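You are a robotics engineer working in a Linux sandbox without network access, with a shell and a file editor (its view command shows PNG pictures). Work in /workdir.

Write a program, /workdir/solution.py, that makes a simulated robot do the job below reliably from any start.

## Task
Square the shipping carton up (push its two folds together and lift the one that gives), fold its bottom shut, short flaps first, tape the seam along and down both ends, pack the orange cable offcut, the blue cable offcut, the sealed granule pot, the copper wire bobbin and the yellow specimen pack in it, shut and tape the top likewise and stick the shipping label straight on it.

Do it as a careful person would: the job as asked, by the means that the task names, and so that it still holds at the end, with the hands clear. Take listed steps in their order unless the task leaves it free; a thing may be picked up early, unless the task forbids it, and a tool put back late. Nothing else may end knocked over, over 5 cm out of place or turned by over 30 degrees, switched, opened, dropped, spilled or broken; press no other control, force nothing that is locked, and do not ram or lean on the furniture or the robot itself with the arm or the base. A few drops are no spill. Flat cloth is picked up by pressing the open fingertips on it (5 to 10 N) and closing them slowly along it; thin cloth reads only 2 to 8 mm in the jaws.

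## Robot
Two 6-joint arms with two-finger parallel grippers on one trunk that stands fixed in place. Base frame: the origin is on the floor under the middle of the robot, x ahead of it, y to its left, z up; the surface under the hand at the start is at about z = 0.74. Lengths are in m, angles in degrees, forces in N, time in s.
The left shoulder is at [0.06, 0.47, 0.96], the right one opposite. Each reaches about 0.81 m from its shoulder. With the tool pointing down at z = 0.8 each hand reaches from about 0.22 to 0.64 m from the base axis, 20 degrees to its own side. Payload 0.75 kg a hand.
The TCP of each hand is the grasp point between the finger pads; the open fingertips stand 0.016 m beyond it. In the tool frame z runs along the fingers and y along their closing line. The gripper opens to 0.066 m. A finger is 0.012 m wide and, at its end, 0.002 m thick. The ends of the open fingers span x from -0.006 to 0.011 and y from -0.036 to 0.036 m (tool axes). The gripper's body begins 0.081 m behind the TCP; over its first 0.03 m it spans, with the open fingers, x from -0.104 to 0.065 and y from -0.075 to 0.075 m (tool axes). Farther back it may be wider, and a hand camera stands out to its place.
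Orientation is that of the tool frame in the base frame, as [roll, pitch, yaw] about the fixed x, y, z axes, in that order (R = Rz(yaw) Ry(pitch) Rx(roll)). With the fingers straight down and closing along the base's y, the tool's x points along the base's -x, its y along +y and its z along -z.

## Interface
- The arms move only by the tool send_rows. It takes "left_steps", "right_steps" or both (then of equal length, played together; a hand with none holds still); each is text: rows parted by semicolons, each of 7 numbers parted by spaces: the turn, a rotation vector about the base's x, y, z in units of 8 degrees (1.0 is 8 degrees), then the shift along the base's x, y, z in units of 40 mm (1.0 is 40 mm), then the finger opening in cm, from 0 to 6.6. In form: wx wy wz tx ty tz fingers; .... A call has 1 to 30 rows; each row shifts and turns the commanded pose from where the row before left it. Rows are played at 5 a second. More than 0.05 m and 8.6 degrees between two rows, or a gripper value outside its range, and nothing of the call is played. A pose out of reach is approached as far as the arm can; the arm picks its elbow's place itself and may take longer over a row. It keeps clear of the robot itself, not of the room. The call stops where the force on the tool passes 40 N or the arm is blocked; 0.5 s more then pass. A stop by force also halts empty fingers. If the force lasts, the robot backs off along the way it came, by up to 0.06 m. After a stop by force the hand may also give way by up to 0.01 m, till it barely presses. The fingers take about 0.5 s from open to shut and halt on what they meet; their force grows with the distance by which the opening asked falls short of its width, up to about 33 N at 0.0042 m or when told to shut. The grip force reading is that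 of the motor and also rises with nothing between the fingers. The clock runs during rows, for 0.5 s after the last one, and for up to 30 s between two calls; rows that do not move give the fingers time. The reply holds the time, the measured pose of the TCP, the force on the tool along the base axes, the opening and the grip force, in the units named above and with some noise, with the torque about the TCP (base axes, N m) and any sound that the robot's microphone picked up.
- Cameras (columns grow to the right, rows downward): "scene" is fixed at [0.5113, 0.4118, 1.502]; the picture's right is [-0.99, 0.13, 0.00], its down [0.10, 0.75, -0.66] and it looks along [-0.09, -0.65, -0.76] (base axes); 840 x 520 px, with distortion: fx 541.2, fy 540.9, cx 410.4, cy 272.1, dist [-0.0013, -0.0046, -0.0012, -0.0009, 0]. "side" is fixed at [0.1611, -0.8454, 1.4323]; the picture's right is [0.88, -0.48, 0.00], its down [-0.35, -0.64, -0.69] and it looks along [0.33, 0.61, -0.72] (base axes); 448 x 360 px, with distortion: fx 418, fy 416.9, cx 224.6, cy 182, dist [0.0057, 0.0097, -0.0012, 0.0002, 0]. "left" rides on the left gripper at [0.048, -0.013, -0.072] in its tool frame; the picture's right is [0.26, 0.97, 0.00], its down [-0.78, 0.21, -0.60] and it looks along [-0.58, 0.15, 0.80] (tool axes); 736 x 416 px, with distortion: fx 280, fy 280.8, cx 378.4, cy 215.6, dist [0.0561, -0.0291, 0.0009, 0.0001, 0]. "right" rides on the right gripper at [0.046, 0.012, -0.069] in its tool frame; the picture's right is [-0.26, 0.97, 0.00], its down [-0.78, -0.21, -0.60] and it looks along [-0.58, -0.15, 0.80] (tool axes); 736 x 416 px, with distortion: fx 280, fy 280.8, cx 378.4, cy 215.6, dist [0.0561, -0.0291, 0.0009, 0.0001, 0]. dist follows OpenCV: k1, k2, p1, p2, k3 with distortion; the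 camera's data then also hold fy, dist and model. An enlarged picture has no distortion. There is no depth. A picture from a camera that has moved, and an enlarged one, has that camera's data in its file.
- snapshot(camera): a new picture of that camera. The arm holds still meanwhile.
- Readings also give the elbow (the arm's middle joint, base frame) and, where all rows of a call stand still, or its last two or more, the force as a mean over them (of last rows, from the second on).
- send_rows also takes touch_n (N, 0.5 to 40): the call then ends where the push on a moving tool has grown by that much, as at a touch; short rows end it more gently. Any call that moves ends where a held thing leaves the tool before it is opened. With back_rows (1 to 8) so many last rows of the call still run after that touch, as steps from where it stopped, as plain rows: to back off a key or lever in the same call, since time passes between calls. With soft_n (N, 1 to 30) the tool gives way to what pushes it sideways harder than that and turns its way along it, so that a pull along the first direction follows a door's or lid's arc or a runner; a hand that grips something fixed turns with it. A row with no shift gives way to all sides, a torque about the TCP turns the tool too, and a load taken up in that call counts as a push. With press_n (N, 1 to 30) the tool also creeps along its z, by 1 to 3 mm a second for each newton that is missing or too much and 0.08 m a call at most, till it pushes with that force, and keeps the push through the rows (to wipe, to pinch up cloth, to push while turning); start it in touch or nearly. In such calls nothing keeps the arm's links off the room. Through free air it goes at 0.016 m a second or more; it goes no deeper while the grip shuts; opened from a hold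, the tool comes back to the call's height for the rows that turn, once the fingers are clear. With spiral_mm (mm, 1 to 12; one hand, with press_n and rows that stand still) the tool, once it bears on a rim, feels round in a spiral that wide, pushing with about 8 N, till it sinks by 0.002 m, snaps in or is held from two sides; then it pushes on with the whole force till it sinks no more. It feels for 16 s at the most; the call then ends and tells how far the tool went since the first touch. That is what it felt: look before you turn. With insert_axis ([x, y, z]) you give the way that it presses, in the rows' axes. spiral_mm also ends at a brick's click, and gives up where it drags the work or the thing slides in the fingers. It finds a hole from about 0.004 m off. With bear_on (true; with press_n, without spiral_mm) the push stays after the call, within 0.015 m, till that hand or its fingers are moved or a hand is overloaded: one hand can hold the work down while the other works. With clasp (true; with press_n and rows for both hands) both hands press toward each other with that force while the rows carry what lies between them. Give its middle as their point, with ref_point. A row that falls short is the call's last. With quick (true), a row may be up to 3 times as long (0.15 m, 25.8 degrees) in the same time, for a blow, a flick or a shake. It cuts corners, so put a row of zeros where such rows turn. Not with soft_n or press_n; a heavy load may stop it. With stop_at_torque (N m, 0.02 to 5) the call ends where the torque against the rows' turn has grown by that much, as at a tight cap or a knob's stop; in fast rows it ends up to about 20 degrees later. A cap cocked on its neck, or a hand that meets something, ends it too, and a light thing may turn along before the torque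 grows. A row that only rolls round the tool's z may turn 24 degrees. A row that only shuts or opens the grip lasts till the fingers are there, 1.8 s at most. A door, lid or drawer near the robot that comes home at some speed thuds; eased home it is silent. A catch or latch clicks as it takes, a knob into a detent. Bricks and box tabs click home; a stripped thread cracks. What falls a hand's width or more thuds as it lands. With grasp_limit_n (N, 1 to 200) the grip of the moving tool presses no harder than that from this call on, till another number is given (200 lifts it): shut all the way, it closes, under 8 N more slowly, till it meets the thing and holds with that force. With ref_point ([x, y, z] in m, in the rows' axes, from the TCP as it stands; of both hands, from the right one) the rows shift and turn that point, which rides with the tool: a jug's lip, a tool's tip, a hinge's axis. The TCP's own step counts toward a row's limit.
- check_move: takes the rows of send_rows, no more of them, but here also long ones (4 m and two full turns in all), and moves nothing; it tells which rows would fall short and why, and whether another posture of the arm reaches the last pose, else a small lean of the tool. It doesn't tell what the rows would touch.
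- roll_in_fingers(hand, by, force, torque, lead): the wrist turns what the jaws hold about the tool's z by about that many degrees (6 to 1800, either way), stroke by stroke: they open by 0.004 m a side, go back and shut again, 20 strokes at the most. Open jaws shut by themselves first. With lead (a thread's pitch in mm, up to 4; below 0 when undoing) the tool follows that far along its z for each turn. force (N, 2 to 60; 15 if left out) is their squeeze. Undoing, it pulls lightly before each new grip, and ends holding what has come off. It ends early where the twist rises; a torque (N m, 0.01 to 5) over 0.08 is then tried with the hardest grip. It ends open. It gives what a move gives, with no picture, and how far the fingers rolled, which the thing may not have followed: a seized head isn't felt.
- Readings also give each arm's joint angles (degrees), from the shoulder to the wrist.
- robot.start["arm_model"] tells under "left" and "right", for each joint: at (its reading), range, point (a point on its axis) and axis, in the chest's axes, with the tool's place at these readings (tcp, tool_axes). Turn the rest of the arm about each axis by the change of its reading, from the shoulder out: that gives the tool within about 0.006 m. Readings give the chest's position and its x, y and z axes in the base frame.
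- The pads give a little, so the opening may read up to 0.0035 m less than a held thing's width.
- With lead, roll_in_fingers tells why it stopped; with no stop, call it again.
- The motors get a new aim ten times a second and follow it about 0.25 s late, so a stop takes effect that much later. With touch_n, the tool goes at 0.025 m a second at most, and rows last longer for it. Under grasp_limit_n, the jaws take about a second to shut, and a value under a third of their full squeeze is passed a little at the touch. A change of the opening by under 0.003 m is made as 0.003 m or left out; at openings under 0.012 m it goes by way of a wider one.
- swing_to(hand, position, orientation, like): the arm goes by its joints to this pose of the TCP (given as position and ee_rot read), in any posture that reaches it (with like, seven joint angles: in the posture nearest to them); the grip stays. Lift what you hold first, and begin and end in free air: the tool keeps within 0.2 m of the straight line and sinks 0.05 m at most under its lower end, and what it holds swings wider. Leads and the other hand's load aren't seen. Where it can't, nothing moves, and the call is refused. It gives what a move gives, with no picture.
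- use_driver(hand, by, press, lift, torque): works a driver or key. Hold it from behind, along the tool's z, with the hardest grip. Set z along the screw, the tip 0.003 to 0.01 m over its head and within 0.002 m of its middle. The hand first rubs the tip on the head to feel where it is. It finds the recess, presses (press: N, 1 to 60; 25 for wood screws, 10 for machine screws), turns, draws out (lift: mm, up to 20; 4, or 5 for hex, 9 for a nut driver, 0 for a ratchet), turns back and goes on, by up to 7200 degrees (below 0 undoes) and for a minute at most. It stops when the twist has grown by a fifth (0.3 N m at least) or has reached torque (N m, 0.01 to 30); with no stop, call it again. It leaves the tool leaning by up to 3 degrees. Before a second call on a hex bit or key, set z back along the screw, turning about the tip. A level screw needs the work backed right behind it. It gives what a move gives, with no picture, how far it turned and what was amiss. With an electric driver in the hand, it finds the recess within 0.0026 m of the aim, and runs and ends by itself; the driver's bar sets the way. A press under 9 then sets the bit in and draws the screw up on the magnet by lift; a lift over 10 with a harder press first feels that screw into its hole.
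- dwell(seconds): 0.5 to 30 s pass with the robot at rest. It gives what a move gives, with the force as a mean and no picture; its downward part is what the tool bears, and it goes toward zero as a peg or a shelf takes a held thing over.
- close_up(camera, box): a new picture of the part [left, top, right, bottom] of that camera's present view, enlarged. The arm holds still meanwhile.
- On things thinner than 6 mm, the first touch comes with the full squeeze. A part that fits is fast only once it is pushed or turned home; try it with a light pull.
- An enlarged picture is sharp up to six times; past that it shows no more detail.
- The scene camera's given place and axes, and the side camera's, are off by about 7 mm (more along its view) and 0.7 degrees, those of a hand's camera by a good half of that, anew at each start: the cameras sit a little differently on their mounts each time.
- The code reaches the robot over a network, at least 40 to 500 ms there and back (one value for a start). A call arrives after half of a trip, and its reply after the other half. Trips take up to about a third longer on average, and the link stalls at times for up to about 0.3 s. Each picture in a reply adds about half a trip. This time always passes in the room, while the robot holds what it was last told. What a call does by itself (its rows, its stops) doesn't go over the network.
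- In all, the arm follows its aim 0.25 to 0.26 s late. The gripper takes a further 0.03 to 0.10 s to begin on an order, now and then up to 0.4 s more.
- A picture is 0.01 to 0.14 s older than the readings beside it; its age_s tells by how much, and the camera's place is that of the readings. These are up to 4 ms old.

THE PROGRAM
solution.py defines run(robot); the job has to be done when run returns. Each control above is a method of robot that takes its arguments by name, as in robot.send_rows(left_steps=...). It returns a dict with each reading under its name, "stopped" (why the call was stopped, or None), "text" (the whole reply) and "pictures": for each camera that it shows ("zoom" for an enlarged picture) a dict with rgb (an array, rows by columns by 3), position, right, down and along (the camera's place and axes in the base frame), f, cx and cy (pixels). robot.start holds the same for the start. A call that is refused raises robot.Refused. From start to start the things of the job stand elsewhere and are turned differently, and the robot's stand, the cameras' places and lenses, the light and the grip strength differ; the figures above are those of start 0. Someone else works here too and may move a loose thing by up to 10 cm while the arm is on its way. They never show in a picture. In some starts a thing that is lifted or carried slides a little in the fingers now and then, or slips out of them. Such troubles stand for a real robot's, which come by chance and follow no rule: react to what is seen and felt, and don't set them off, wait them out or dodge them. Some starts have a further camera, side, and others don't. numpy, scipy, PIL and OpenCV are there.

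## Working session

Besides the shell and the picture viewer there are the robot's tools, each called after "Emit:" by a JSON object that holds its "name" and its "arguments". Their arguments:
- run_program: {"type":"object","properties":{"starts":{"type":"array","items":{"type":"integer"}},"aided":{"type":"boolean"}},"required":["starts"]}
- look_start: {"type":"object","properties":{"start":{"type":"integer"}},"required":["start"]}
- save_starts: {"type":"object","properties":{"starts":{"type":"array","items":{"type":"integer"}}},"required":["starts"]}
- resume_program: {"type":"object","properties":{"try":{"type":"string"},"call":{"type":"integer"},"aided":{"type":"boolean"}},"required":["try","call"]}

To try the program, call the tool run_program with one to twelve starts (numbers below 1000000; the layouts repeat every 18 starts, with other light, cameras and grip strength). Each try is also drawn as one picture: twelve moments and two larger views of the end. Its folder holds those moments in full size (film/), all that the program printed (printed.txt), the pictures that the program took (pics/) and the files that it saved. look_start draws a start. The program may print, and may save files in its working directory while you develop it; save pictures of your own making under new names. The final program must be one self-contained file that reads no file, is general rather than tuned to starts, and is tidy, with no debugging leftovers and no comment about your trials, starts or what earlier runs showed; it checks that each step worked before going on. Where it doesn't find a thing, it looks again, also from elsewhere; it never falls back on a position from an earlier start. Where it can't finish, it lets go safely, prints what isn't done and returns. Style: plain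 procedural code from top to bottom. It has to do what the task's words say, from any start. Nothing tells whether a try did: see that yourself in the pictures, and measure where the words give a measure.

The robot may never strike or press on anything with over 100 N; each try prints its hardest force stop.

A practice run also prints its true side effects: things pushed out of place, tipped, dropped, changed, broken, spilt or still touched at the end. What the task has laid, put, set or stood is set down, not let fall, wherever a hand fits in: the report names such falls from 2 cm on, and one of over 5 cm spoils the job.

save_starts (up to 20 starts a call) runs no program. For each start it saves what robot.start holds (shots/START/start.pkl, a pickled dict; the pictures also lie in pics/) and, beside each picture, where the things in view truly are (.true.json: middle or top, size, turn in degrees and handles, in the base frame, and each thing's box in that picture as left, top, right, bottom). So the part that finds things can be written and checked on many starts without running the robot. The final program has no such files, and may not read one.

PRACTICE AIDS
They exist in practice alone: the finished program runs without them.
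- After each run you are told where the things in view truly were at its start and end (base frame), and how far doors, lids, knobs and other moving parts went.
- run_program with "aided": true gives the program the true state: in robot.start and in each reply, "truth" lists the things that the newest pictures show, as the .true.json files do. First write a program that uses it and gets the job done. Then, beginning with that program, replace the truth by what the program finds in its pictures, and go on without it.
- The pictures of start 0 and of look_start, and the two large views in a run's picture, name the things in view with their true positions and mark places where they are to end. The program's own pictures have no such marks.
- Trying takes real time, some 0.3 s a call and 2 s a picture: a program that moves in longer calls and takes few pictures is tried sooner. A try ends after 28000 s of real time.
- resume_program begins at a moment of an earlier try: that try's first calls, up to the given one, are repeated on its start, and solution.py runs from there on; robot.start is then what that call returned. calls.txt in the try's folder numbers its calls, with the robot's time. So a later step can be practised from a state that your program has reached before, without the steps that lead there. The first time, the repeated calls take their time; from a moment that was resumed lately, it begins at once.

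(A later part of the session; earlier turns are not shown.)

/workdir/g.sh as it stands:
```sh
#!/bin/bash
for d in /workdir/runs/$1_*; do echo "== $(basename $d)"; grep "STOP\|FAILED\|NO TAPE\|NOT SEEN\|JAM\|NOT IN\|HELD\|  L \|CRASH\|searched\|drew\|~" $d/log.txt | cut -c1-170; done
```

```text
truly, at the start (base frame, m): shipping carton middle [0.44, -0.115, 0.742], turned -90.0 degrees; orange cable offcut middle [0.373, 0.044, 0.754], turned 6.0 degrees; shipping carton inside top [0.395, -0.115, 0.828], turned -90.0 degrees; blue cable offcut middle [0.484, 0.292, 0.752], turned 167.0 degrees; sealed granule pot middle [0.31, 0.147, 0.76], turned -115.0 degrees; copper wire bobbin middle [0.416, 0.216, 0.758], turned 125.0 degrees; yellow specimen pack middle [0.455, 0.121, 0.754], turned -104.0 degrees; shipping label middle [0.56, 0.1, 0.815], turned -90.0 degrees; shipping carton front bottom flap middle [0.346, -0.115, 0.742], turned to 0.0 degrees (shut 90.0, open 0.0); shipping carton left bottom flap middle [0.35, -0.08, 0.749], turned to 0.0 degrees (shut 90.0, open 0.0); shipping carton left wall middle [0.44, -0.08, 0.749], turned to 2.0 degrees (shut 90.0, open 0.0); shipping carton back bottom flap middle [0.346, -0.285, 0.752], turned to 0.0 degrees (shut 90.0, open 0.0); shipping carton back wall middle [0.44, -0.285, 0.752], turned to 178.0 degrees (shut 90.0, open 0.0); shipping carton right bottom flap middle [0.35, -0.32, 0.745], turned to -0.0 degrees (shut 90.0, open 0.0); shipping carton right wall middle [0.44, -0.32, 0.745], turned to 2.0 degrees (shut 90.0, open 0.0); shipping carton front top flap middle [0.534, -0.115, 0.742], turned to 0.0 degrees (shut 90.0, open 0.0)
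truly, at the end (base frame, m): shipping carton middle [0.439, -0.095, 0.792], turned -50.0 degrees; orange cable offcut middle [0.396, -0.099, 0.761], turned 131.0 degrees; shipping carton inside top [0.373, -0.151, 0.748], turned -50.0 degrees; blue cable offcut middle [0.322, -0.166, 0.759], turned 130.0 degrees; sealed granule pot middle [0.381, -0.156, 0.763], turned 133.0 degrees; copper wire bobbin middle [0.38, -0.162, 0.801], turned 16.0 degrees; yellow specimen pack middle [0.338, -0.107, 0.761], turned 38.0 degrees; shipping label middle [0.388, -0.106, 0.845], turned -141.0 degrees; red tape gun middle [0.468, -0.531, 0.769], turned 12.0 degrees; shipping carton right top flap middle [0.425, -0.213, 0.839], turned to 90.7 degrees (shut 90.0, open 0.0); shipping carton back top flap middle [0.342, -0.182, 0.843], turned to 89.9 degrees (shut 90.0, open 0.0); shipping carton back wall middle [0.309, -0.21, 0.792], turned to 91.2 degrees (shut 90.0, open 0.0)
truly, parts that move: shipping carton front bottom flap turns from 90 (shut) to 0 (open) degrees: 0 at the start, 0 to 90.3 on the way, 90 at the end; shipping carton left bottom flap turns from 90 (shut) to 0 (open) degrees: 0 at the start, -26.9 to 143.8 on the way, 89.7 at the end; shipping carton left wall turns from 90 (shut) to 0 (open) degrees: 2 at the start, 2 to 135 on the way, 88.8 at the end; shipping carton back bottom flap turns from 90 (shut) to 0 (open) degrees: 0 at the start, 0 to 90.3 on the way, 90 at the end; shipping carton back wall turns from 90 (shut) to 0 (open) degrees: 178 at the start, 45 to 178 on the way, 91.2 at the end; shipping carton right bottom flap turns from 90 (shut) to 0 (open) degrees: -0 at the start, -32.7 to 148.8 on the way, 89.7 at the end; shipping carton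 right wall turns from 90 (shut) to 0 (open) degrees: 2 at the start, 2 to 135 on the way, 88.8 at the end; shipping carton front top flap turns from 90 (shut) to 0 (open) degrees: 0 at the start, -1.1 to 90.3 on the way, 90.3 at the end

start 244: the program ran to its end; ended at 1480 s after 545 calls; force stops 1, the hardest at 40 N; side effects: none; picture: runs/125_start244/film.png
truly, at the start (base frame, m): shipping carton middle [0.279, -0.11, 0.742], turned -70.0 degrees; orange cable offcut middle [0.301, 0.115, 0.754], turned -6.0 degrees; shipping carton inside top [0.237, -0.125, 0.828], turned -70.0 degrees; blue cable offcut middle [0.282, 0.196, 0.752], turned -2.0 degrees; sealed granule pot middle [0.409, 0.287, 0.76], turned -14.0 degrees; copper wire bobbin middle [0.368, 0.366, 0.758], turned 136.0 degrees; yellow specimen pack middle [0.59, 0.231, 0.754], turned 167.0 degrees; shipping label middle [0.436, 0.139, 0.815], turned -85.0 degrees; shipping carton left top flap middle [0.351, -0.046, 0.749], turned to 0.0 degrees (shut 90.0, open 0.0); shipping carton left wall middle [0.267, -0.077, 0.749], turned to 2.0 degrees (shut 90.0, open 0.0); shipping carton front top flap middle [0.367, -0.078, 0.742], turned to 0.0 degrees (shut 90.0, open 0.0); label feeder middle [0.462, 0.142, 0.777], turned -85.0 degrees; shipping carton back top flap middle [0.426, -0.237, 0.752], turned to 0.0 degrees (shut 90.0, open 0.0); shipping carton back wall middle [0.337, -0.269, 0.752], turned to 178.0 degrees (shut 90.0, open 0.0); shipping carton left bottom flap middle [0.183, -0.108, 0.749], turned to 0.0 degrees (shut 90.0, open 0.0); shipping carton front bottom flap middle [0.191, -0.142, 0.742], turned to 0.0 degrees (shut 90.0, open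 0.0)
truly, at the end (base frame, m): shipping carton middle [0.42, -0.095, 0.792], turned -48.0 degrees; orange cable offcut middle [0.372, -0.106, 0.761], turned -47.0 degrees; shipping carton inside top [0.356, -0.153, 0.748], turned -48.0 degrees; blue cable offcut middle [0.299, -0.175, 0.759], turned -50.0 degrees; sealed granule pot middle [0.351, -0.161, 0.763], turned -126.0 degrees; copper wire bobbin middle [0.352, -0.162, 0.801], turned 23.0 degrees; yellow specimen pack middle [0.301, -0.104, 0.761], turned -139.0 degrees; shipping label middle [0.37, -0.107, 0.845], turned -139.0 degrees; red tape gun middle [0.429, -0.527, 0.769], turned -24.0 degrees; label feeder middle [0.459, 0.145, 0.777], turned -88.0 degrees; shipping carton right top flap middle [0.409, -0.212, 0.839], turned to 90.6 degrees (shut 90.0, open 0.0); shipping carton back top flap middle [0.325, -0.184, 0.843], turned to 89.9 degrees (shut 90.0, open 0.0); shipping carton back wall middle [0.293, -0.213, 0.792], turned to 90.8 degrees (shut 90.0, open 0.0)
truly, parts that move: shipping carton left top flap turns from 90 (shut) to 0 (open) degrees: 0 at the start, -23.7 to 137 on the way, 90.1 at the end; shipping carton left wall turns from 90 (shut) to 0 (open) degrees: 2 at the start, 2 to 135 on the way, 89.2 at the end; shipping carton front top flap turns from 90 (shut) to 0 (open) degrees: 0 at the start, -2.8 to 90.3 on the way, 90.3 at the end; shipping carton back top flap turns from 90 (shut) to 0 (open) degrees: 0 at the start, -6 to 90.3 on the way, 89.9 at the end; shipping carton back wall turns from 90 (shut) to 0 (open) degrees: 178 at the start, 45 to 178 on the way, 90.8 at the end; shipping carton left bottom flap turns from 90 (shut) to 0 (open) degrees: 0 at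 the start, -26.7 to 143.6 on the way, 89.7 at the end; shipping carton front bottom flap turns from 90 (shut) to 0 (open) degrees: 0 at the start, 0 to 90.3 on the way, 90 at the end; shipping carton right bottom flap turns from 90 (shut) to 0 (open) degrees: -0 at the start, -34.2 to 146.3 on the way, 89.7 at the end

start 245: the program ran to its end; ended at 1498 s after 602 calls; force stops 0; side effects: none; picture: runs/125_start245/film.png
truly, at the start (base frame, m): shipping carton middle [0.416, -0.225, 0.742], turned -86.0 degrees; orange cable offcut middle [0.327, -0.038, 0.754], turned 175.0 degrees; shipping carton inside top [0.372, -0.228, 0.828], turned -86.0 degrees; blue cable offcut middle [0.324, 0.02, 0.752], turned -4.0 degrees; sealed granule pot middle [0.553, 0.209, 0.76], turned 15.0 degrees; yellow specimen pack middle [0.388, 0.102, 0.754], turned 77.0 degrees; shipping label middle [0.502, 0.06, 0.815], turned -113.0 degrees; shipping carton left bottom flap middle [0.324, -0.197, 0.749], turned to 0.0 degrees (shut 90.0, open 0.0); shipping carton left wall middle [0.414, -0.19, 0.749], turned to 2.0 degrees (shut 90.0, open 0.0); shipping carton front bottom flap middle [0.323, -0.232, 0.742], turned to 0.0 degrees (shut 90.0, open 0.0); spindle tube middle [0.45, 0.75, 0.788], turned -90.0 degrees; drum stave middle [0.411, 0.833, 0.792], turned 180.0 degrees; shipping carton left top flap middle [0.503, -0.183, 0.749], turned to 0.0 degrees (shut 90.0, open 0.0); drum stave middle [0.453, 0.833, 0.792], turned 180.0 degrees; shipping carton front top flap middle [0.51, -0.218, 0.742], turned to 0.0 degrees (shut 90.0, open 0.0); shipping carton back bottom flap middle [0.335, -0.402, 0.752], turned to 0.0 degrees (shut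 90.0, open 0.0)
truly, at the end (base frame, m): shipping carton middle [0.417, -0.097, 0.792], turned -52.0 degrees; orange cable offcut middle [0.372, -0.099, 0.761], turned -50.0 degrees; shipping carton inside top [0.348, -0.15, 0.748], turned -52.0 degrees; blue cable offcut middle [0.292, -0.161, 0.759], turned 129.0 degrees; sealed granule pot middle [0.349, -0.154, 0.763], turned -101.0 degrees; yellow specimen pack middle [0.302, -0.099, 0.761], turned 39.0 degrees; shipping label middle [0.363, -0.104, 0.845], turned -145.0 degrees; red tape gun middle [0.438, -0.65, 0.769], turned 28.0 degrees; shipping carton right top flap middle [0.397, -0.214, 0.838], turned to 91.0 degrees (shut 90.0, open 0.0); shipping carton back top flap middle [0.316, -0.179, 0.843], turned to 90.0 degrees (shut 90.0, open 0.0); shipping carton right wall middle [0.424, -0.247, 0.792], turned to 89.0 degrees (shut 90.0, open 0.0)
truly, parts that move: shipping carton left bottom flap turns from 90 (shut) to 0 (open) degrees: 0 at the start, -27.1 to 144.9 on the way, 89.7 at the end; shipping carton left wall turns from 90 (shut) to 0 (open) degrees: 2 at the start, 2 to 135 on the way, 89 at the end; shipping carton front bottom flap turns from 90 (shut) to 0 (open) degrees: 0 at the start, 0 to 90.3 on the way, 90 at the end; shipping carton left top flap turns from 90 (shut) to 0 (open) degrees: 0 at the start, -25.7 to 137 on the way, 90.1 at the end; shipping carton front top flap turns from 90 (shut) to 0 (open) degrees: 0 at the start, -3.9 to 90.4 on the way, 90.3 at the end; shipping carton back bottom flap turns from 90 (shut) to 0 (open) degrees: 0 at the start, 0 to 90.3 on the way, 90 at the end; shipping carton right bottom flap turns from 90 (shut) to 0 (open) degrees: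 -0 at the start, -33.7 to 147.5 on the way, 89.7 at the end; shipping carton right wall turns from 90 (shut) to 0 (open) degrees: 2 at the start, 2 to 135 on the way, 89 at the end

start 246: the program ran to its end; ended at 1331 s after 586 calls; force stops 0; side effects: none; picture: runs/125_start246/film.png
truly, at the start (base frame, m): shipping carton middle [0.41, -0.072, 0.742], turned -80.0 degrees; orange cable offcut middle [0.327, 0.117, 0.754], turned 1.0 degrees; shipping carton inside top [0.366, -0.079, 0.828], turned -80.0 degrees; blue cable offcut middle [0.312, 0.172, 0.752], turned -3.0 degrees; sealed granule pot middle [0.27, 0.345, 0.76], turned 177.0 degrees; copper wire bobbin middle [0.368, 0.313, 0.758], turned 9.0 degrees; yellow specimen pack middle [0.452, 0.335, 0.754], turned 7.0 degrees; shipping label middle [0.462, 0.169, 0.815], turned -96.0 degrees; label feeder middle [0.488, 0.167, 0.777], turned -96.0 degrees; shipping carton left bottom flap middle [0.316, -0.052, 0.749], turned to 0.0 degrees (shut 90.0, open 0.0); shipping carton front bottom flap middle [0.318, -0.088, 0.742], turned to 0.0 degrees (shut 90.0, open 0.0); shipping carton left wall middle [0.404, -0.037, 0.749], turned to 2.0 degrees (shut 90.0, open 0.0); shipping carton back bottom flap middle [0.346, -0.255, 0.752], turned to 0.0 degrees (shut 90.0, open 0.0); shipping carton left top flap middle [0.493, -0.022, 0.749], turned to 0.0 degrees (shut 90.0, open 0.0); shipping carton back wall middle [0.438, -0.239, 0.752], turned to 178.0 degrees (shut 90.0, open 0.0); shipping carton front top flap middle [0.503, -0.056, 0.742], turned to 0.0 degrees (shut 90.0, open 0.0)
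truly, at the end (base frame, m): shipping carton middle [0.415, -0.102, 0.792], turned -49.0 degrees; orange cable offcut middle [0.369, -0.11, 0.761], turned -49.0 degrees; shipping carton inside top [0.349, -0.16, 0.748], turned -49.0 degrees; blue cable offcut middle [0.292, -0.175, 0.759], turned -49.0 degrees; copper wire bobbin middle [0.349, -0.163, 0.801], turned -3.0 degrees; yellow specimen pack middle [0.297, -0.108, 0.761], turned 42.0 degrees; shipping label middle [0.365, -0.111, 0.845], turned -140.0 degrees; red tape gun middle [0.499, -0.491, 0.769], turned 11.0 degrees; label feeder middle [0.488, 0.167, 0.777], turned -96.0 degrees; shipping carton right top flap middle [0.402, -0.22, 0.839], turned to 90.5 degrees (shut 90.0, open 0.0); shipping carton back top flap middle [0.318, -0.19, 0.843], turned to 89.9 degrees (shut 90.0, open 0.0); shipping carton back wall middle [0.285, -0.218, 0.792], turned to 90.8 degrees (shut 90.0, open 0.0); shipping carton right wall middle [0.43, -0.252, 0.792], turned to 89.2 degrees (shut 90.0, open 0.0)
truly, parts that move: shipping carton left bottom flap turns from 90 (shut) to 0 (open) degrees: 0 at the start, -28.8 to 144.3 on the way, 89.7 at the end; shipping carton front bottom flap turns from 90 (shut) to 0 (open) degrees: 0 at the start, 0 to 90.3 on the way, 90 at the end; shipping carton left wall turns from 90 (shut) to 0 (open) degrees: 2 at the start, 2 to 135 on the way, 89.2 at the end; shipping carton back bottom flap turns from 90 (shut) to 0 (open) degrees: 0 at the start, 0 to 90.3 on the way, 90 at the end; shipping carton left top flap turns from 90 (shut) to 0 (open) degrees: 0 at the start, -28 to 137.1 on the way, 90.1 at the end; shipping carton back wall turns from 90 (shut) to 0 (open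) degrees: 178 at the start, 45 to 178 on the way, 90.8 at the end; shipping carton front top flap turns from 90 (shut) to 0 (open) degrees: 0 at the start, -1.5 to 90.3 on the way, 90.3 at the end; shipping carton right bottom flap turns from 90 (shut) to 0 (open) degrees: -0 at the start, -33 to 147.4 on the way, 89.7 at the end

start 248: the program ran to its end; ended at 1580 s after 604 calls; force stops 0; side effects: none; picture: runs/125_start248/film.png
truly, at the start (base frame, m): shipping carton middle [0.44, -0.215, 0.742], turned -90.0 degrees; orange cable offcut middle [0.375, -0.04, 0.754], turned 0.0 degrees; shipping carton inside top [0.395, -0.215, 0.828], turned -90.0 degrees; blue cable offcut middle [0.375, 0.02, 0.752], turned 0.0 degrees; sealed granule pot middle [0.378, 0.122, 0.76], turned 159.0 degrees; copper wire bobbin middle [0.504, 0.208, 0.758], turned 161.0 degrees; yellow specimen pack middle [0.51, 0.115, 0.754], turned -90.0 degrees; shipping label middle [0.56, 0.0, 0.815], turned -90.0 degrees; shipping carton left bottom flap middle [0.35, -0.18, 0.749], turned to 0.0 degrees (shut 90.0, open 0.0); shipping carton front bottom flap middle [0.346, -0.215, 0.742], turned to 0.0 degrees (shut 90.0, open 0.0); shipping carton left wall middle [0.44, -0.18, 0.749], turned to 2.0 degrees (shut 90.0, open 0.0); shipping carton back bottom flap middle [0.346, -0.385, 0.752], turned to 0.0 degrees (shut 90.0, open 0.0); shipping carton back wall middle [0.44, -0.385, 0.752], turned to 178.0 degrees (shut 90.0, open 0.0); shipping carton right bottom flap middle [0.35, -0.42, 0.745], turned to -0.0 degrees (shut 90.0, open 0.0); shipping carton left top flap middle [0.53, -0.18, 0.749], turned to 0.0 degrees (shut 90.0, open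 0.0); shipping carton front top flap middle [0.534, -0.215, 0.742], turned to 0.0 degrees (shut 90.0, open 0.0)
truly, at the end (base frame, m): shipping carton middle [0.433, -0.098, 0.792], turned -50.0 degrees; orange cable offcut middle [0.387, -0.101, 0.76], turned -50.0 degrees; shipping carton inside top [0.366, -0.153, 0.748], turned -50.0 degrees; blue cable offcut middle [0.31, -0.169, 0.759], turned -50.0 degrees; sealed granule pot middle [0.365, -0.157, 0.763], turned 49.0 degrees; copper wire bobbin middle [0.364, -0.156, 0.801], turned 53.0 degrees; yellow specimen pack middle [0.318, -0.1, 0.761], turned -139.0 degrees; shipping label middle [0.382, -0.108, 0.845], turned -142.0 degrees; red tape gun middle [0.462, -0.63, 0.769], turned 11.0 degrees; shipping carton right top flap middle [0.417, -0.214, 0.838], turned to 91.6 degrees (shut 90.0, open 0.0); shipping carton back top flap middle [0.333, -0.182, 0.843], turned to 89.9 degrees (shut 90.0, open 0.0)
truly, parts that move: shipping carton left bottom flap turns from 90 (shut) to 0 (open) degrees: 0 at the start, -28.1 to 143.8 on the way, 89.7 at the end; shipping carton front bottom flap turns from 90 (shut) to 0 (open) degrees: 0 at the start, 0 to 90.3 on the way, 90 at the end; shipping carton left wall turns from 90 (shut) to 0 (open) degrees: 2 at the start, 2 to 135 on the way, 89.8 at the end; shipping carton back bottom flap turns from 90 (shut) to 0 (open) degrees: 0 at the start, 0 to 90.3 on the way, 90 at the end; shipping carton back wall turns from 90 (shut) to 0 (open) degrees: 178 at the start, 45 to 178 on the way, 90.2 at the end; shipping carton right bottom flap turns from 90 (shut) to 0 (open) degrees: -0 at the start, -33.5 to 147.7 on the way, 89.7 at the end; shipping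 carton left top flap turns from 90 (shut) to 0 (open) degrees: 0 at the start, -30.4 to 137.3 on the way, 90.5 at the end; shipping carton front top flap turns from 90 (shut) to 0 (open) degrees: 0 at the start, -1.3 to 90.4 on the way, 90.3 at the end

start 249: the program ran to its end; ended at 1414 s after 622 calls; force stops 0; side effects: none; picture: runs/125_start249/film.png
truly, at the start (base frame, m): shipping carton middle [0.36, -0.29, 0.742], turned -74.0 degrees; orange cable offcut middle [0.427, -0.047, 0.754], turned 128.0 degrees; shipping carton inside top [0.317, -0.302, 0.828], turned -74.0 degrees; blue cable offcut middle [0.447, 0.18, 0.752], turned 139.0 degrees; sealed granule pot middle [0.41, 0.07, 0.76], turned -81.0 degrees; copper wire bobbin middle [0.314, 0.13, 0.758], turned 86.0 degrees; yellow specimen pack middle [0.528, 0.076, 0.754], turned -81.0 degrees; shipping label middle [0.604, -0.094, 0.815], turned -70.0 degrees; shipping carton left wall middle [0.35, -0.256, 0.749], turned to 2.0 degrees (shut 90.0, open 0.0); shipping carton left bottom flap middle [0.263, -0.281, 0.749], turned to 0.0 degrees (shut 90.0, open 0.0); shipping carton front bottom flap middle [0.27, -0.316, 0.742], turned to 0.0 degrees (shut 90.0, open 0.0); shipping carton left top flap middle [0.436, -0.231, 0.749], turned to 0.0 degrees (shut 90.0, open 0.0); shipping carton front top flap middle [0.45, -0.263, 0.742], turned to 0.0 degrees (shut 90.0, open 0.0); shipping carton back wall middle [0.408, -0.453, 0.752], turned to 178.0 degrees (shut 90.0, open 0.0); shipping carton back bottom flap middle [0.318, -0.479, 0.752], turned to 0.0 degrees (shut 90.0, open 0.0); shipping carton back top flap middle [0.498, -0.426, 0.752], turned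 to 0.0 degrees (shut 90.0, open 0.0)
truly, at the end (base frame, m): shipping carton middle [0.433, -0.1, 0.792], turned -49.0 degrees; orange cable offcut middle [0.386, -0.109, 0.761], turned -48.0 degrees; shipping carton inside top [0.368, -0.157, 0.748], turned -49.0 degrees; sealed granule pot middle [0.368, -0.164, 0.763], turned -162.0 degrees; copper wire bobbin middle [0.367, -0.166, 0.801], turned 5.0 degrees; yellow specimen pack middle [0.317, -0.105, 0.761], turned 42.0 degrees; shipping label middle [0.379, -0.11, 0.845], turned -141.0 degrees; shipping carton right top flap middle [0.42, -0.217, 0.839], turned to 90.7 degrees (shut 90.0, open 0.0); shipping carton back top flap middle [0.335, -0.187, 0.843], turned to 89.9 degrees (shut 90.0, open 0.0); shipping carton back wall middle [0.303, -0.215, 0.792], turned to 90.4 degrees (shut 90.0, open 0.0)
truly, parts that move: shipping carton left wall turns from 90 (shut) to 0 (open) degrees: 2 at the start, 2 to 135 on the way, 89.6 at the end; shipping carton left bottom flap turns from 90 (shut) to 0 (open) degrees: 0 at the start, -28.7 to 143.7 on the way, 89.7 at the end; shipping carton front bottom flap turns from 90 (shut) to 0 (open) degrees: 0 at the start, 0 to 90.3 on the way, 90 at the end; shipping carton left top flap turns from 90 (shut) to 0 (open) degrees: 0 at the start, -28.3 to 137 on the way, 90.3 at the end; shipping carton front top flap turns from 90 (shut) to 0 (open) degrees: 0 at the start, -1.2 to 90.4 on the way, 90.3 at the end; shipping carton back wall turns from 90 (shut) to 0 (open) degrees: 178 at the start, 45 to 178 on the way, 90.4 at the end; shipping carton back bottom flap turns from 90 (shut) to 0 (open) degrees: 0 at the start, 0 to 90.3 on the way, 90 at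 the end; shipping carton back top flap turns from 90 (shut) to 0 (open) degrees: 0 at the start, -5 to 90.3 on the way, 89.9 at the end

start 250: the program ran to its end; ended at 1436 s after 631 calls; force stops 0; side effects: none; picture: runs/125_start250/film.png
truly, at the start (base frame, m): shipping carton middle [0.44, -0.218, 0.742], turned -87.0 degrees; orange cable offcut middle [0.407, -0.047, 0.754], turned -12.0 degrees; shipping carton inside top [0.395, -0.22, 0.828], turned -87.0 degrees; blue cable offcut middle [0.409, 0.024, 0.752], turned 2.0 degrees; sealed granule pot middle [0.503, 0.194, 0.76], turned 69.0 degrees; copper wire bobbin middle [0.434, 0.096, 0.758], turned -79.0 degrees; yellow specimen pack middle [0.318, 0.114, 0.754], turned -62.0 degrees; shipping label middle [0.571, 0.021, 0.815], turned -56.0 degrees; shipping carton left bottom flap middle [0.348, -0.187, 0.749], turned to 0.0 degrees (shut 90.0, open 0.0); shipping carton front bottom flap middle [0.346, -0.223, 0.742], turned to 0.0 degrees (shut 90.0, open 0.0); shipping carton left wall middle [0.438, -0.183, 0.749], turned to 2.0 degrees (shut 90.0, open 0.0); shipping carton left top flap middle [0.528, -0.179, 0.749], turned to 0.0 degrees (shut 90.0, open 0.0); shipping carton front top flap middle [0.533, -0.214, 0.742], turned to 0.0 degrees (shut 90.0, open 0.0); label feeder middle [0.592, 0.035, 0.777], turned -56.0 degrees; shipping carton back bottom flap middle [0.353, -0.392, 0.752], turned to 0.0 degrees (shut 90.0, open 0.0); shipping carton back wall middle [0.447, -0.388, 0.752], turned to 178.0 degrees (shut 90.0, open 0.0)
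truly, at the end (base frame, m): shipping carton middle [0.435, -0.104, 0.792], turned -49.0 degrees; orange cable offcut middle [0.392, -0.113, 0.761], turned -50.0 degrees; shipping carton inside top [0.37, -0.162, 0.748], turned -49.0 degrees; blue cable offcut middle [0.314, -0.179, 0.759], turned -52.0 degrees; sealed granule pot middle [0.368, -0.171, 0.763], turned -41.0 degrees; copper wire bobbin middle [0.374, -0.172, 0.801], turned -162.0 degrees; yellow specimen pack middle [0.324, -0.111, 0.761], turned 41.0 degrees; shipping label middle [0.381, -0.113, 0.845], turned -140.0 degrees; shipping carton right top flap middle [0.422, -0.221, 0.839], turned to 90.5 degrees (shut 90.0, open 0.0); shipping carton back top flap middle [0.338, -0.191, 0.843], turned to 90.0 degrees (shut 90.0, open 0.0); shipping carton back wall middle [0.305, -0.22, 0.792], turned to 90.4 degrees (shut 90.0, open 0.0)
truly, parts that move: shipping carton left bottom flap turns from 90 (shut) to 0 (open) degrees: 0 at the start, -29 to 144.8 on the way, 89.7 at the end; shipping carton front bottom flap turns from 90 (shut) to 0 (open) degrees: 0 at the start, 0 to 90.3 on the way, 90 at the end; shipping carton left wall turns from 90 (shut) to 0 (open) degrees: 2 at the start, 2 to 135 on the way, 89.6 at the end; shipping carton left top flap turns from 90 (shut) to 0 (open) degrees: 0 at the start, -26.7 to 137 on the way, 90.1 at the end; shipping carton front top flap turns from 90 (shut) to 0 (open) degrees: 0 at the start, -1.5 to 90.3 on the way, 90.3 at the end; shipping carton back bottom flap turns from 90 (shut) to 0 (open) degrees: 0 at the start, 0 to 90.3 on the way, 90 at the end; shipping carton back wall turns from 90 (shut) to 0 (open) degrees: 178 at the start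, 45 to 178 on the way, 90.4 at the end; shipping carton right bottom flap turns from 90 (shut) to 0 (open) degrees: -0 at the start, -34.4 to 147.6 on the way, 89.7 at the end

start 251: the program ran to its end; ended at 1400 s after 574 calls; force stops 0; side effects: none; picture: runs/125_start251/film.png
truly, at the start (base frame, m): shipping carton middle [0.369, -0.126, 0.742], turned -79.0 degrees; orange cable offcut middle [0.389, 0.077, 0.754], turned -3.0 degrees; shipping carton inside top [0.325, -0.135, 0.828], turned -79.0 degrees; blue cable offcut middle [0.464, 0.33, 0.752], turned 93.0 degrees; sealed granule pot middle [0.389, 0.289, 0.76], turned -93.0 degrees; copper wire bobbin middle [0.39, 0.17, 0.758], turned -122.0 degrees; yellow specimen pack middle [0.638, 0.244, 0.754], turned -143.0 degrees; shipping label middle [0.56, 0.08, 0.815], turned -98.0 degrees; shipping carton left bottom flap middle [0.274, -0.109, 0.749], turned to 0.0 degrees (shut 90.0, open 0.0); shipping carton left wall middle [0.362, -0.092, 0.749], turned to 2.0 degrees (shut 90.0, open 0.0); shipping carton front bottom flap middle [0.277, -0.145, 0.742], turned to 0.0 degrees (shut 90.0, open 0.0); shipping carton left top flap middle [0.45, -0.074, 0.749], turned to 0.0 degrees (shut 90.0, open 0.0); label feeder middle [0.586, 0.077, 0.777], turned -98.0 degrees; shipping carton front top flap middle [0.461, -0.107, 0.742], turned to 0.0 degrees (shut 90.0, open 0.0); shipping carton back bottom flap middle [0.311, -0.311, 0.752], turned to 0.0 degrees (shut 90.0, open 0.0); shipping carton back wall middle [0.402, -0.292, 0.752], turned to 178.0 degrees (shut 90.0, open 0.0)
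truly, at the end (base frame, m): shipping carton middle [0.43, -0.102, 0.792], turned -49.0 degrees; orange cable offcut middle [0.385, -0.106, 0.761], turned -46.0 degrees; shipping carton inside top [0.365, -0.159, 0.748], turned -49.0 degrees; blue cable offcut middle [0.309, -0.176, 0.759], turned -49.0 degrees; sealed granule pot middle [0.365, -0.166, 0.763], turned 154.0 degrees; copper wire bobbin middle [0.367, -0.165, 0.801], turned 157.0 degrees; yellow specimen pack middle [0.314, -0.108, 0.761], turned 42.0 degrees; shipping label middle [0.381, -0.113, 0.845], turned -140.0 degrees; red tape gun middle [0.526, -0.517, 0.769], turned 18.0 degrees; shipping carton right top flap middle [0.418, -0.219, 0.839], turned to 90.1 degrees (shut 90.0, open 0.0); shipping carton back top flap middle [0.334, -0.189, 0.843], turned to 89.9 degrees (shut 90.0, open 0.0); shipping carton back wall middle [0.301, -0.218, 0.792], turned to 90.6 degrees (shut 90.0, open 0.0)
truly, parts that move: shipping carton left bottom flap turns from 90 (shut) to 0 (open) degrees: 0 at the start, -28.2 to 144.7 on the way, 89.7 at the end; shipping carton left wall turns from 90 (shut) to 0 (open) degrees: 2 at the start, 2 to 135 on the way, 89.4 at the end; shipping carton front bottom flap turns from 90 (shut) to 0 (open) degrees: 0 at the start, 0 to 90.3 on the way, 90 at the end; shipping carton left top flap turns from 90 (shut) to 0 (open) degrees: 0 at the start, -24.9 to 137 on the way, 90 at the end; shipping carton front top flap turns from 90 (shut) to 0 (open) degrees: 0 at the start, -4.2 to 90.3 on the way, 90.3 at the end; shipping carton back bottom flap turns from 90 (shut) to 0 (open) degrees: 0 at the start, 0 to 90.3 on the way, 90 at the end; shipping carton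 back wall turns from 90 (shut) to 0 (open) degrees: 178 at the start, 45 to 178 on the way, 90.6 at the end; shipping carton right bottom flap turns from 90 (shut) to 0 (open) degrees: -0 at the start, -34.1 to 145 on the way, 89.7 at the end

start 239: the program ran to its end; ended at 1418 s after 600 calls; force stops 0; side effects: none; picture: runs/125_start239/film.png
truly, at the start (base frame, m): shipping carton middle [0.432, -0.089, 0.742], turned -94.0 degrees; orange cable offcut middle [0.364, 0.096, 0.754], turned -3.0 degrees; shipping carton inside top [0.388, -0.086, 0.828], turned -94.0 degrees; blue cable offcut middle [0.255, 0.135, 0.752], turned -87.0 degrees; sealed granule pot middle [0.334, 0.379, 0.76], turned -25.0 degrees; copper wire bobbin middle [0.379, 0.257, 0.758], turned -136.0 degrees; yellow specimen pack middle [0.446, 0.182, 0.754], turned 84.0 degrees; shipping label middle [0.559, 0.157, 0.815], turned -98.0 degrees; label feeder middle [0.585, 0.154, 0.777], turned -98.0 degrees; shipping carton left bottom flap middle [0.345, -0.048, 0.749], turned to 0.0 degrees (shut 90.0, open 0.0); shipping carton front bottom flap middle [0.339, -0.082, 0.742], turned to 0.0 degrees (shut 90.0, open 0.0); shipping carton left wall middle [0.435, -0.054, 0.749], turned to 2.0 degrees (shut 90.0, open 0.0); shipping carton back bottom flap middle [0.326, -0.252, 0.752], turned to 0.0 degrees (shut 90.0, open 0.0); shipping carton right bottom flap middle [0.327, -0.287, 0.745], turned to -0.0 degrees (shut 90.0, open 0.0); shipping carton left top flap middle [0.525, -0.061, 0.749], turned to 0.0 degrees (shut 90.0, open 0.0); shipping carton back wall middle [0.42, -0.259, 0.752], turned to 178.0 degrees (shut 90.0, open 0.0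)
truly, at the end (base frame, m): shipping carton middle [0.413, -0.096, 0.792], turned -49.0 degrees; orange cable offcut middle [0.368, -0.106, 0.761], turned 131.0 degrees; shipping carton inside top [0.348, -0.153, 0.748], turned -49.0 degrees; blue cable offcut middle [0.29, -0.172, 0.759], turned 127.0 degrees; sealed granule pot middle [0.344, -0.161, 0.763], turned -67.0 degrees; copper wire bobbin middle [0.344, -0.162, 0.801], turned 178.0 degrees; yellow specimen pack middle [0.296, -0.098, 0.761], turned -138.0 degrees; shipping label middle [0.363, -0.108, 0.845], turned -139.0 degrees; red tape gun middle [0.493, -0.484, 0.769], turned 6.0 degrees; shipping carton right top flap middle [0.4, -0.214, 0.839], turned to 90.3 degrees (shut 90.0, open 0.0); shipping carton back top flap middle [0.317, -0.184, 0.843], turned to 89.9 degrees (shut 90.0, open 0.0); shipping carton back wall middle [0.284, -0.213, 0.792], turned to 91.2 degrees (shut 90.0, open 0.0); shipping carton right wall middle [0.429, -0.247, 0.792], turned to 88.8 degrees (shut 90.0, open 0.0)
truly, parts that move: shipping carton left bottom flap turns from 90 (shut) to 0 (open) degrees: 0 at the start, -27.3 to 143.3 on the way, 89.7 at the end; shipping carton front bottom flap turns from 90 (shut) to 0 (open) degrees: 0 at the start, 0 to 90.3 on the way, 90 at the end; shipping carton left wall turns from 90 (shut) to 0 (open) degrees: 2 at the start, 2 to 135 on the way, 88.8 at the end; shipping carton back bottom flap turns from 90 (shut) to 0 (open) degrees: 0 at the start, 0 to 90.3 on the way, 90 at the end; shipping carton right bottom flap turns from 90 (shut) to 0 (open) degrees: -0 at the start, -31.3 to 147.2 on the way, 89.7 at the end; shipping carton left top flap turns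 from 90 (shut) to 0 (open) degrees: 0 at the start, -26.6 to 137.1 on the way, 90 at the end; shipping carton back wall turns from 90 (shut) to 0 (open) degrees: 178 at the start, 45 to 178 on the way, 91.2 at the end; shipping carton right wall turns from 90 (shut) to 0 (open) degrees: 2 at the start, 2 to 135 on the way, 88.8 at the end
```

```bash
cd /workdir; ./g.sh 125 | cut -c1-150 | grep -v "~ [0-9]* \(rip, \)*snap\|HELD" | awk '/^==/{c=0} c++<10'; cat runs/125_start242/log.txt | cut -c1-160; sed -n '/MARK psealed/,$p' runs/125_start243/log.txt | grep -v "  T " | cut -c1-130; tail -5 runs/125_start249/log.txt | head -2; grep -h " IN " runs/125_*/log.txt
```

```text
== 125_start237
  drew 382 left copper wire bobbin True
  drew 390 left copper wire bobbin True
  drew 398 left copper wire bobbin True
  STOP 411 ['travel:787', 'set_down:998'] stopped in row 4 (left hand): F passed its limit at 40 N (the readings are from after the 
  searched copper wire bobbin
  STOP 441 ['travel:787', 'set_down:998'] stopped in row 4 (left hand): F passed its limit at 40 N (the readings are from after the 
  searched copper wire bobbin
  STOP 471 ['travel:787', 'set_down:998'] stopped in row 5 (left hand): F passed its limit at 40 N (the readings are from after the 
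  searched copper wire bobbin
== 125_start239
  STOP 39 ['touch:253', 'feel_along:259'] left: row 10 (row 10: the arm would meet the robot's body; short by 0.004 m and 0.0 degree
   L [0.363, -0.108, 0.845] off 0.0 tilt 0 [0.844, 0.845]
== 125_start240
  STOP 225 ['travel:787', 'put_gun_down:1630'] stopped in row 12 (right hand): the held thing left the tool; the commanded pose is now th
  NOT IN 360 blue cable offcut
  JAM 544
   L [0.388, -0.106, 0.845] off -1.0 tilt 0 [0.844, 0.845]
== 125_start242
  drew 34 right yellow specimen pack False
  drew 40 left yellow specimen pack True
  drew 41 right yellow specimen pack False
  drew 46 left yellow specimen pack True
  drew 47 right yellow specimen pack False
  drew 52 left yellow specimen pack True
  drew 73 right yellow specimen pack True
FAILED opened 73 the yellow specimen pack is out of reach
== 125_start243
    ~ 297 thud
  NOT IN 299 orange cable offcut
    ~ 423 thud
  NOT IN 426 copper wire bobbin
  JAM 561
  STOP 565 ['travel:787', 'carry:1233'] left: row 18 (row 18: the arm would meet the robot's body; short by 0.008 m and 1.0 degree
  STOP 566 ['travel:787', 'carry:1233'] left: row 1 (row 1: the arm would meet the robot's body; short by 0.015 m and 2.0 degrees)
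  STOP 568 ['travel:787', 'carry:1233'] left: row 24 (row 24: the arm would meet the robot's body; short by 0.018 m and 4.0 degree
FAILED longs2 568 the hands could not get to the carton's ends
== 125_start244
  STOP 255 ['touch:253', 'put_in:1797'] right: row 1 (row 1: joint 6 at its end; short by 0.005 m and 1.0 degrees)
  STOP 273 ['grip:243', 'let_go:960'] stopped in row 1 (left hand): F passed its limit at 40 N (the readings are from after the 
   L [0.37, -0.107, 0.845] off -1.0 tilt 0 [0.844, 0.845]
== 125_start245
  searched copper wire bobbin
   L [0.363, -0.104, 0.845] off -3.0 tilt 0 [0.844, 0.845]
== 125_start246
  searched label
   L [0.365, -0.111, 0.845] off -1.0 tilt 0 [0.844, 0.845]
== 125_start248
  STOP 58 ['travel:787', 'set_down:998'] stopped in row 4 (left hand): the held thing left the tool; the commanded pose is now the 
  searched orange cable offcut
   L [0.382, -0.108, 0.845] off -2.0 tilt 0 [0.844, 0.845]
== 125_start249
   L [0.379, -0.11, 0.845] off -2.0 tilt 0 [0.844, 0.845]
== 125_start250
  STOP 603 ['travel:787', 'take_label:1884'] left: row 27 (row 27: the arm is stretched; short by 0.002 m and 3.0 degrees)
   L [0.381, -0.113, 0.845] off -1.0 tilt 0 [0.844, 0.845]
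== 125_start251
   L [0.381, -0.113, 0.845] off -1.0 tilt 0 [0.844, 0.845]
layout None
  edge 0.258 leaflet None
MARK survey call 29 t= 67.2
  ROOM 33 ('left', 'yellow specimen pack') False
  ROOM 33 ('right', 'yellow specimen pack') False
  ROOM 33 ('left', 'yellow specimen pack') False
  drew 34 right yellow specimen pack False
  drew 40 left yellow specimen pack True
  ROOM 40 ('right', 'yellow specimen pack') False
  ROOM 40 ('left', 'yellow specimen pack') False
  drew 41 right yellow specimen pack False
  drew 46 left yellow specimen pack True
  ROOM 46 ('right', 'yellow specimen pack') False
  ROOM 46 ('left', 'yellow specimen pack') False
  drew 47 right yellow specimen pack False
  drew 52 left yellow specimen pack True
  ROOM 52 ('right', 'yellow specimen pack') False
  [61] take left blue cable True tilt 0 gap 24.0
  set left 508 180 -48 True
  ROOM 66 ('left', 'yellow specimen pack') True
  ROOM 66 ('left', 'yellow specimen pack') False
  drew 73 right yellow specimen pack True
FAILED opened 73 the yellow specimen pack is out of reach
MARK psealed call 396 t= 970.4
  [404] take left copper wir True tilt 0 gap 42.5
  set left 296 0 96 True
  [421] take right copper wir True tilt 0 gap 42.8
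    ~ 423 thud
  FORCED drop copper wire bobbin 296 3 973
  NOT IN 426 copper wire bobbin
  FELL IN 485 copper wire bobbin True
MARK pcopper call 486 t= 1146.8
  [494] take left yellow spe True tilt 0 gap 40.1
    touched left 290 3 750 F 4 -6 1
  set left 296 0 30 True
    touched right 297 5 787 F -6 -9 0
  [513] take right yellow spe True tilt 15 gap 41.8
  BOX 517 upright 376 -215 -92 0 8 0 -2 1 128/142
MARK pyellow call 524 t= 1232.6
  BOX 534 upright 353 -162 -47 0 -15 -14 -2 -1 221/247
   IN off(-34 9 22) off(-30 -54 20) pot(-2 -25 39) pac(-78 -28 29)
MARK atwork2 call 537 t= 1269.5
  BOX 553 upright 350 -162 -47 0 88 88 -2 1 183/236
  JAM 561
  BOX 564 upright 377 -148 -40 0 88 88 -2 1 227/270
  STOP 565 ['travel:787', 'carry:1233'] left: row 18 (row 18: the arm would meet the robot's body; short by 0.008 m and 1.0 degree
  STOP 566 ['travel:787', 'carry:1233'] left: row 1 (row 1: the arm would meet the robot's body; short by 0.015 m and 2.0 degrees)
  STOP 568 ['travel:787', 'carry:1233'] left: row 24 (row 24: the arm would meet the robot's body; short by 0.018 m and 4.0 degree
FAILED longs2 568 the hands could not get to the carton's ends
MARK label call 614 t= 1398.9
  BOX 617 upright 374 -159 -49 0 87 85 91 93 259/289
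   IN off(-30 45 21) off(-31 -55 19) pot(-2 -8 23) bob(-2 -3 61) pac(-77 2 21)
   IN off(-27 49 21) off(-29 -54 19) pot(-2 -6 23) bob(-2 -6 61) pac(-80 0 21)
  NOT IN 360 blue cable offcut
  FELL IN 365 blue cable offcut False
   IN off(-30 53 21) off(-27 -46 19) pot(3 5 23) bob(7 0 61) pac(-55 5 46)
  NOT IN 299 orange cable offcut
  FELL IN 319 orange cable offcut True
  NOT IN 426 copper wire bobbin
  FELL IN 485 copper wire bobbin True
   IN off(-34 9 22) off(-30 -54 20) pot(-2 -25 39) pac(-78 -28 29)
   IN off(-26 48 21) off(-24 -53 19) pot(0 -5 23) bob(2 -4 61) pac(-75 -5 21)
   IN off(-22 51 21) off(-22 -50 19) pot(8 -1 23) bob(8 -2 61) pac(-64 -3 21)
   IN off(-25 48 21) off(-28 -52 19) pot(0 -1 23) bob(1 -2 61) pac(-74 -5 21)
   IN off(-28 44 20) off(-26 -58 19) pot(0 -9 23) bob(-2 -9 61) pac(-74 -9 21)
   IN off(-29 43 21) off(-30 -58 19) pot(0 -7 23) bob(1 -9 61) pac(-78 -8 21)
   IN off(-21 46 21) off(-23 -56 19) pot(7 -10 23) bob(11 -6 61) pac(-67 -4 21)
   IN off(-28 51 21) off(-25 -52 19) pot(3 -4 23) bob(4 -1 61) pac(-74 -4 21)
```

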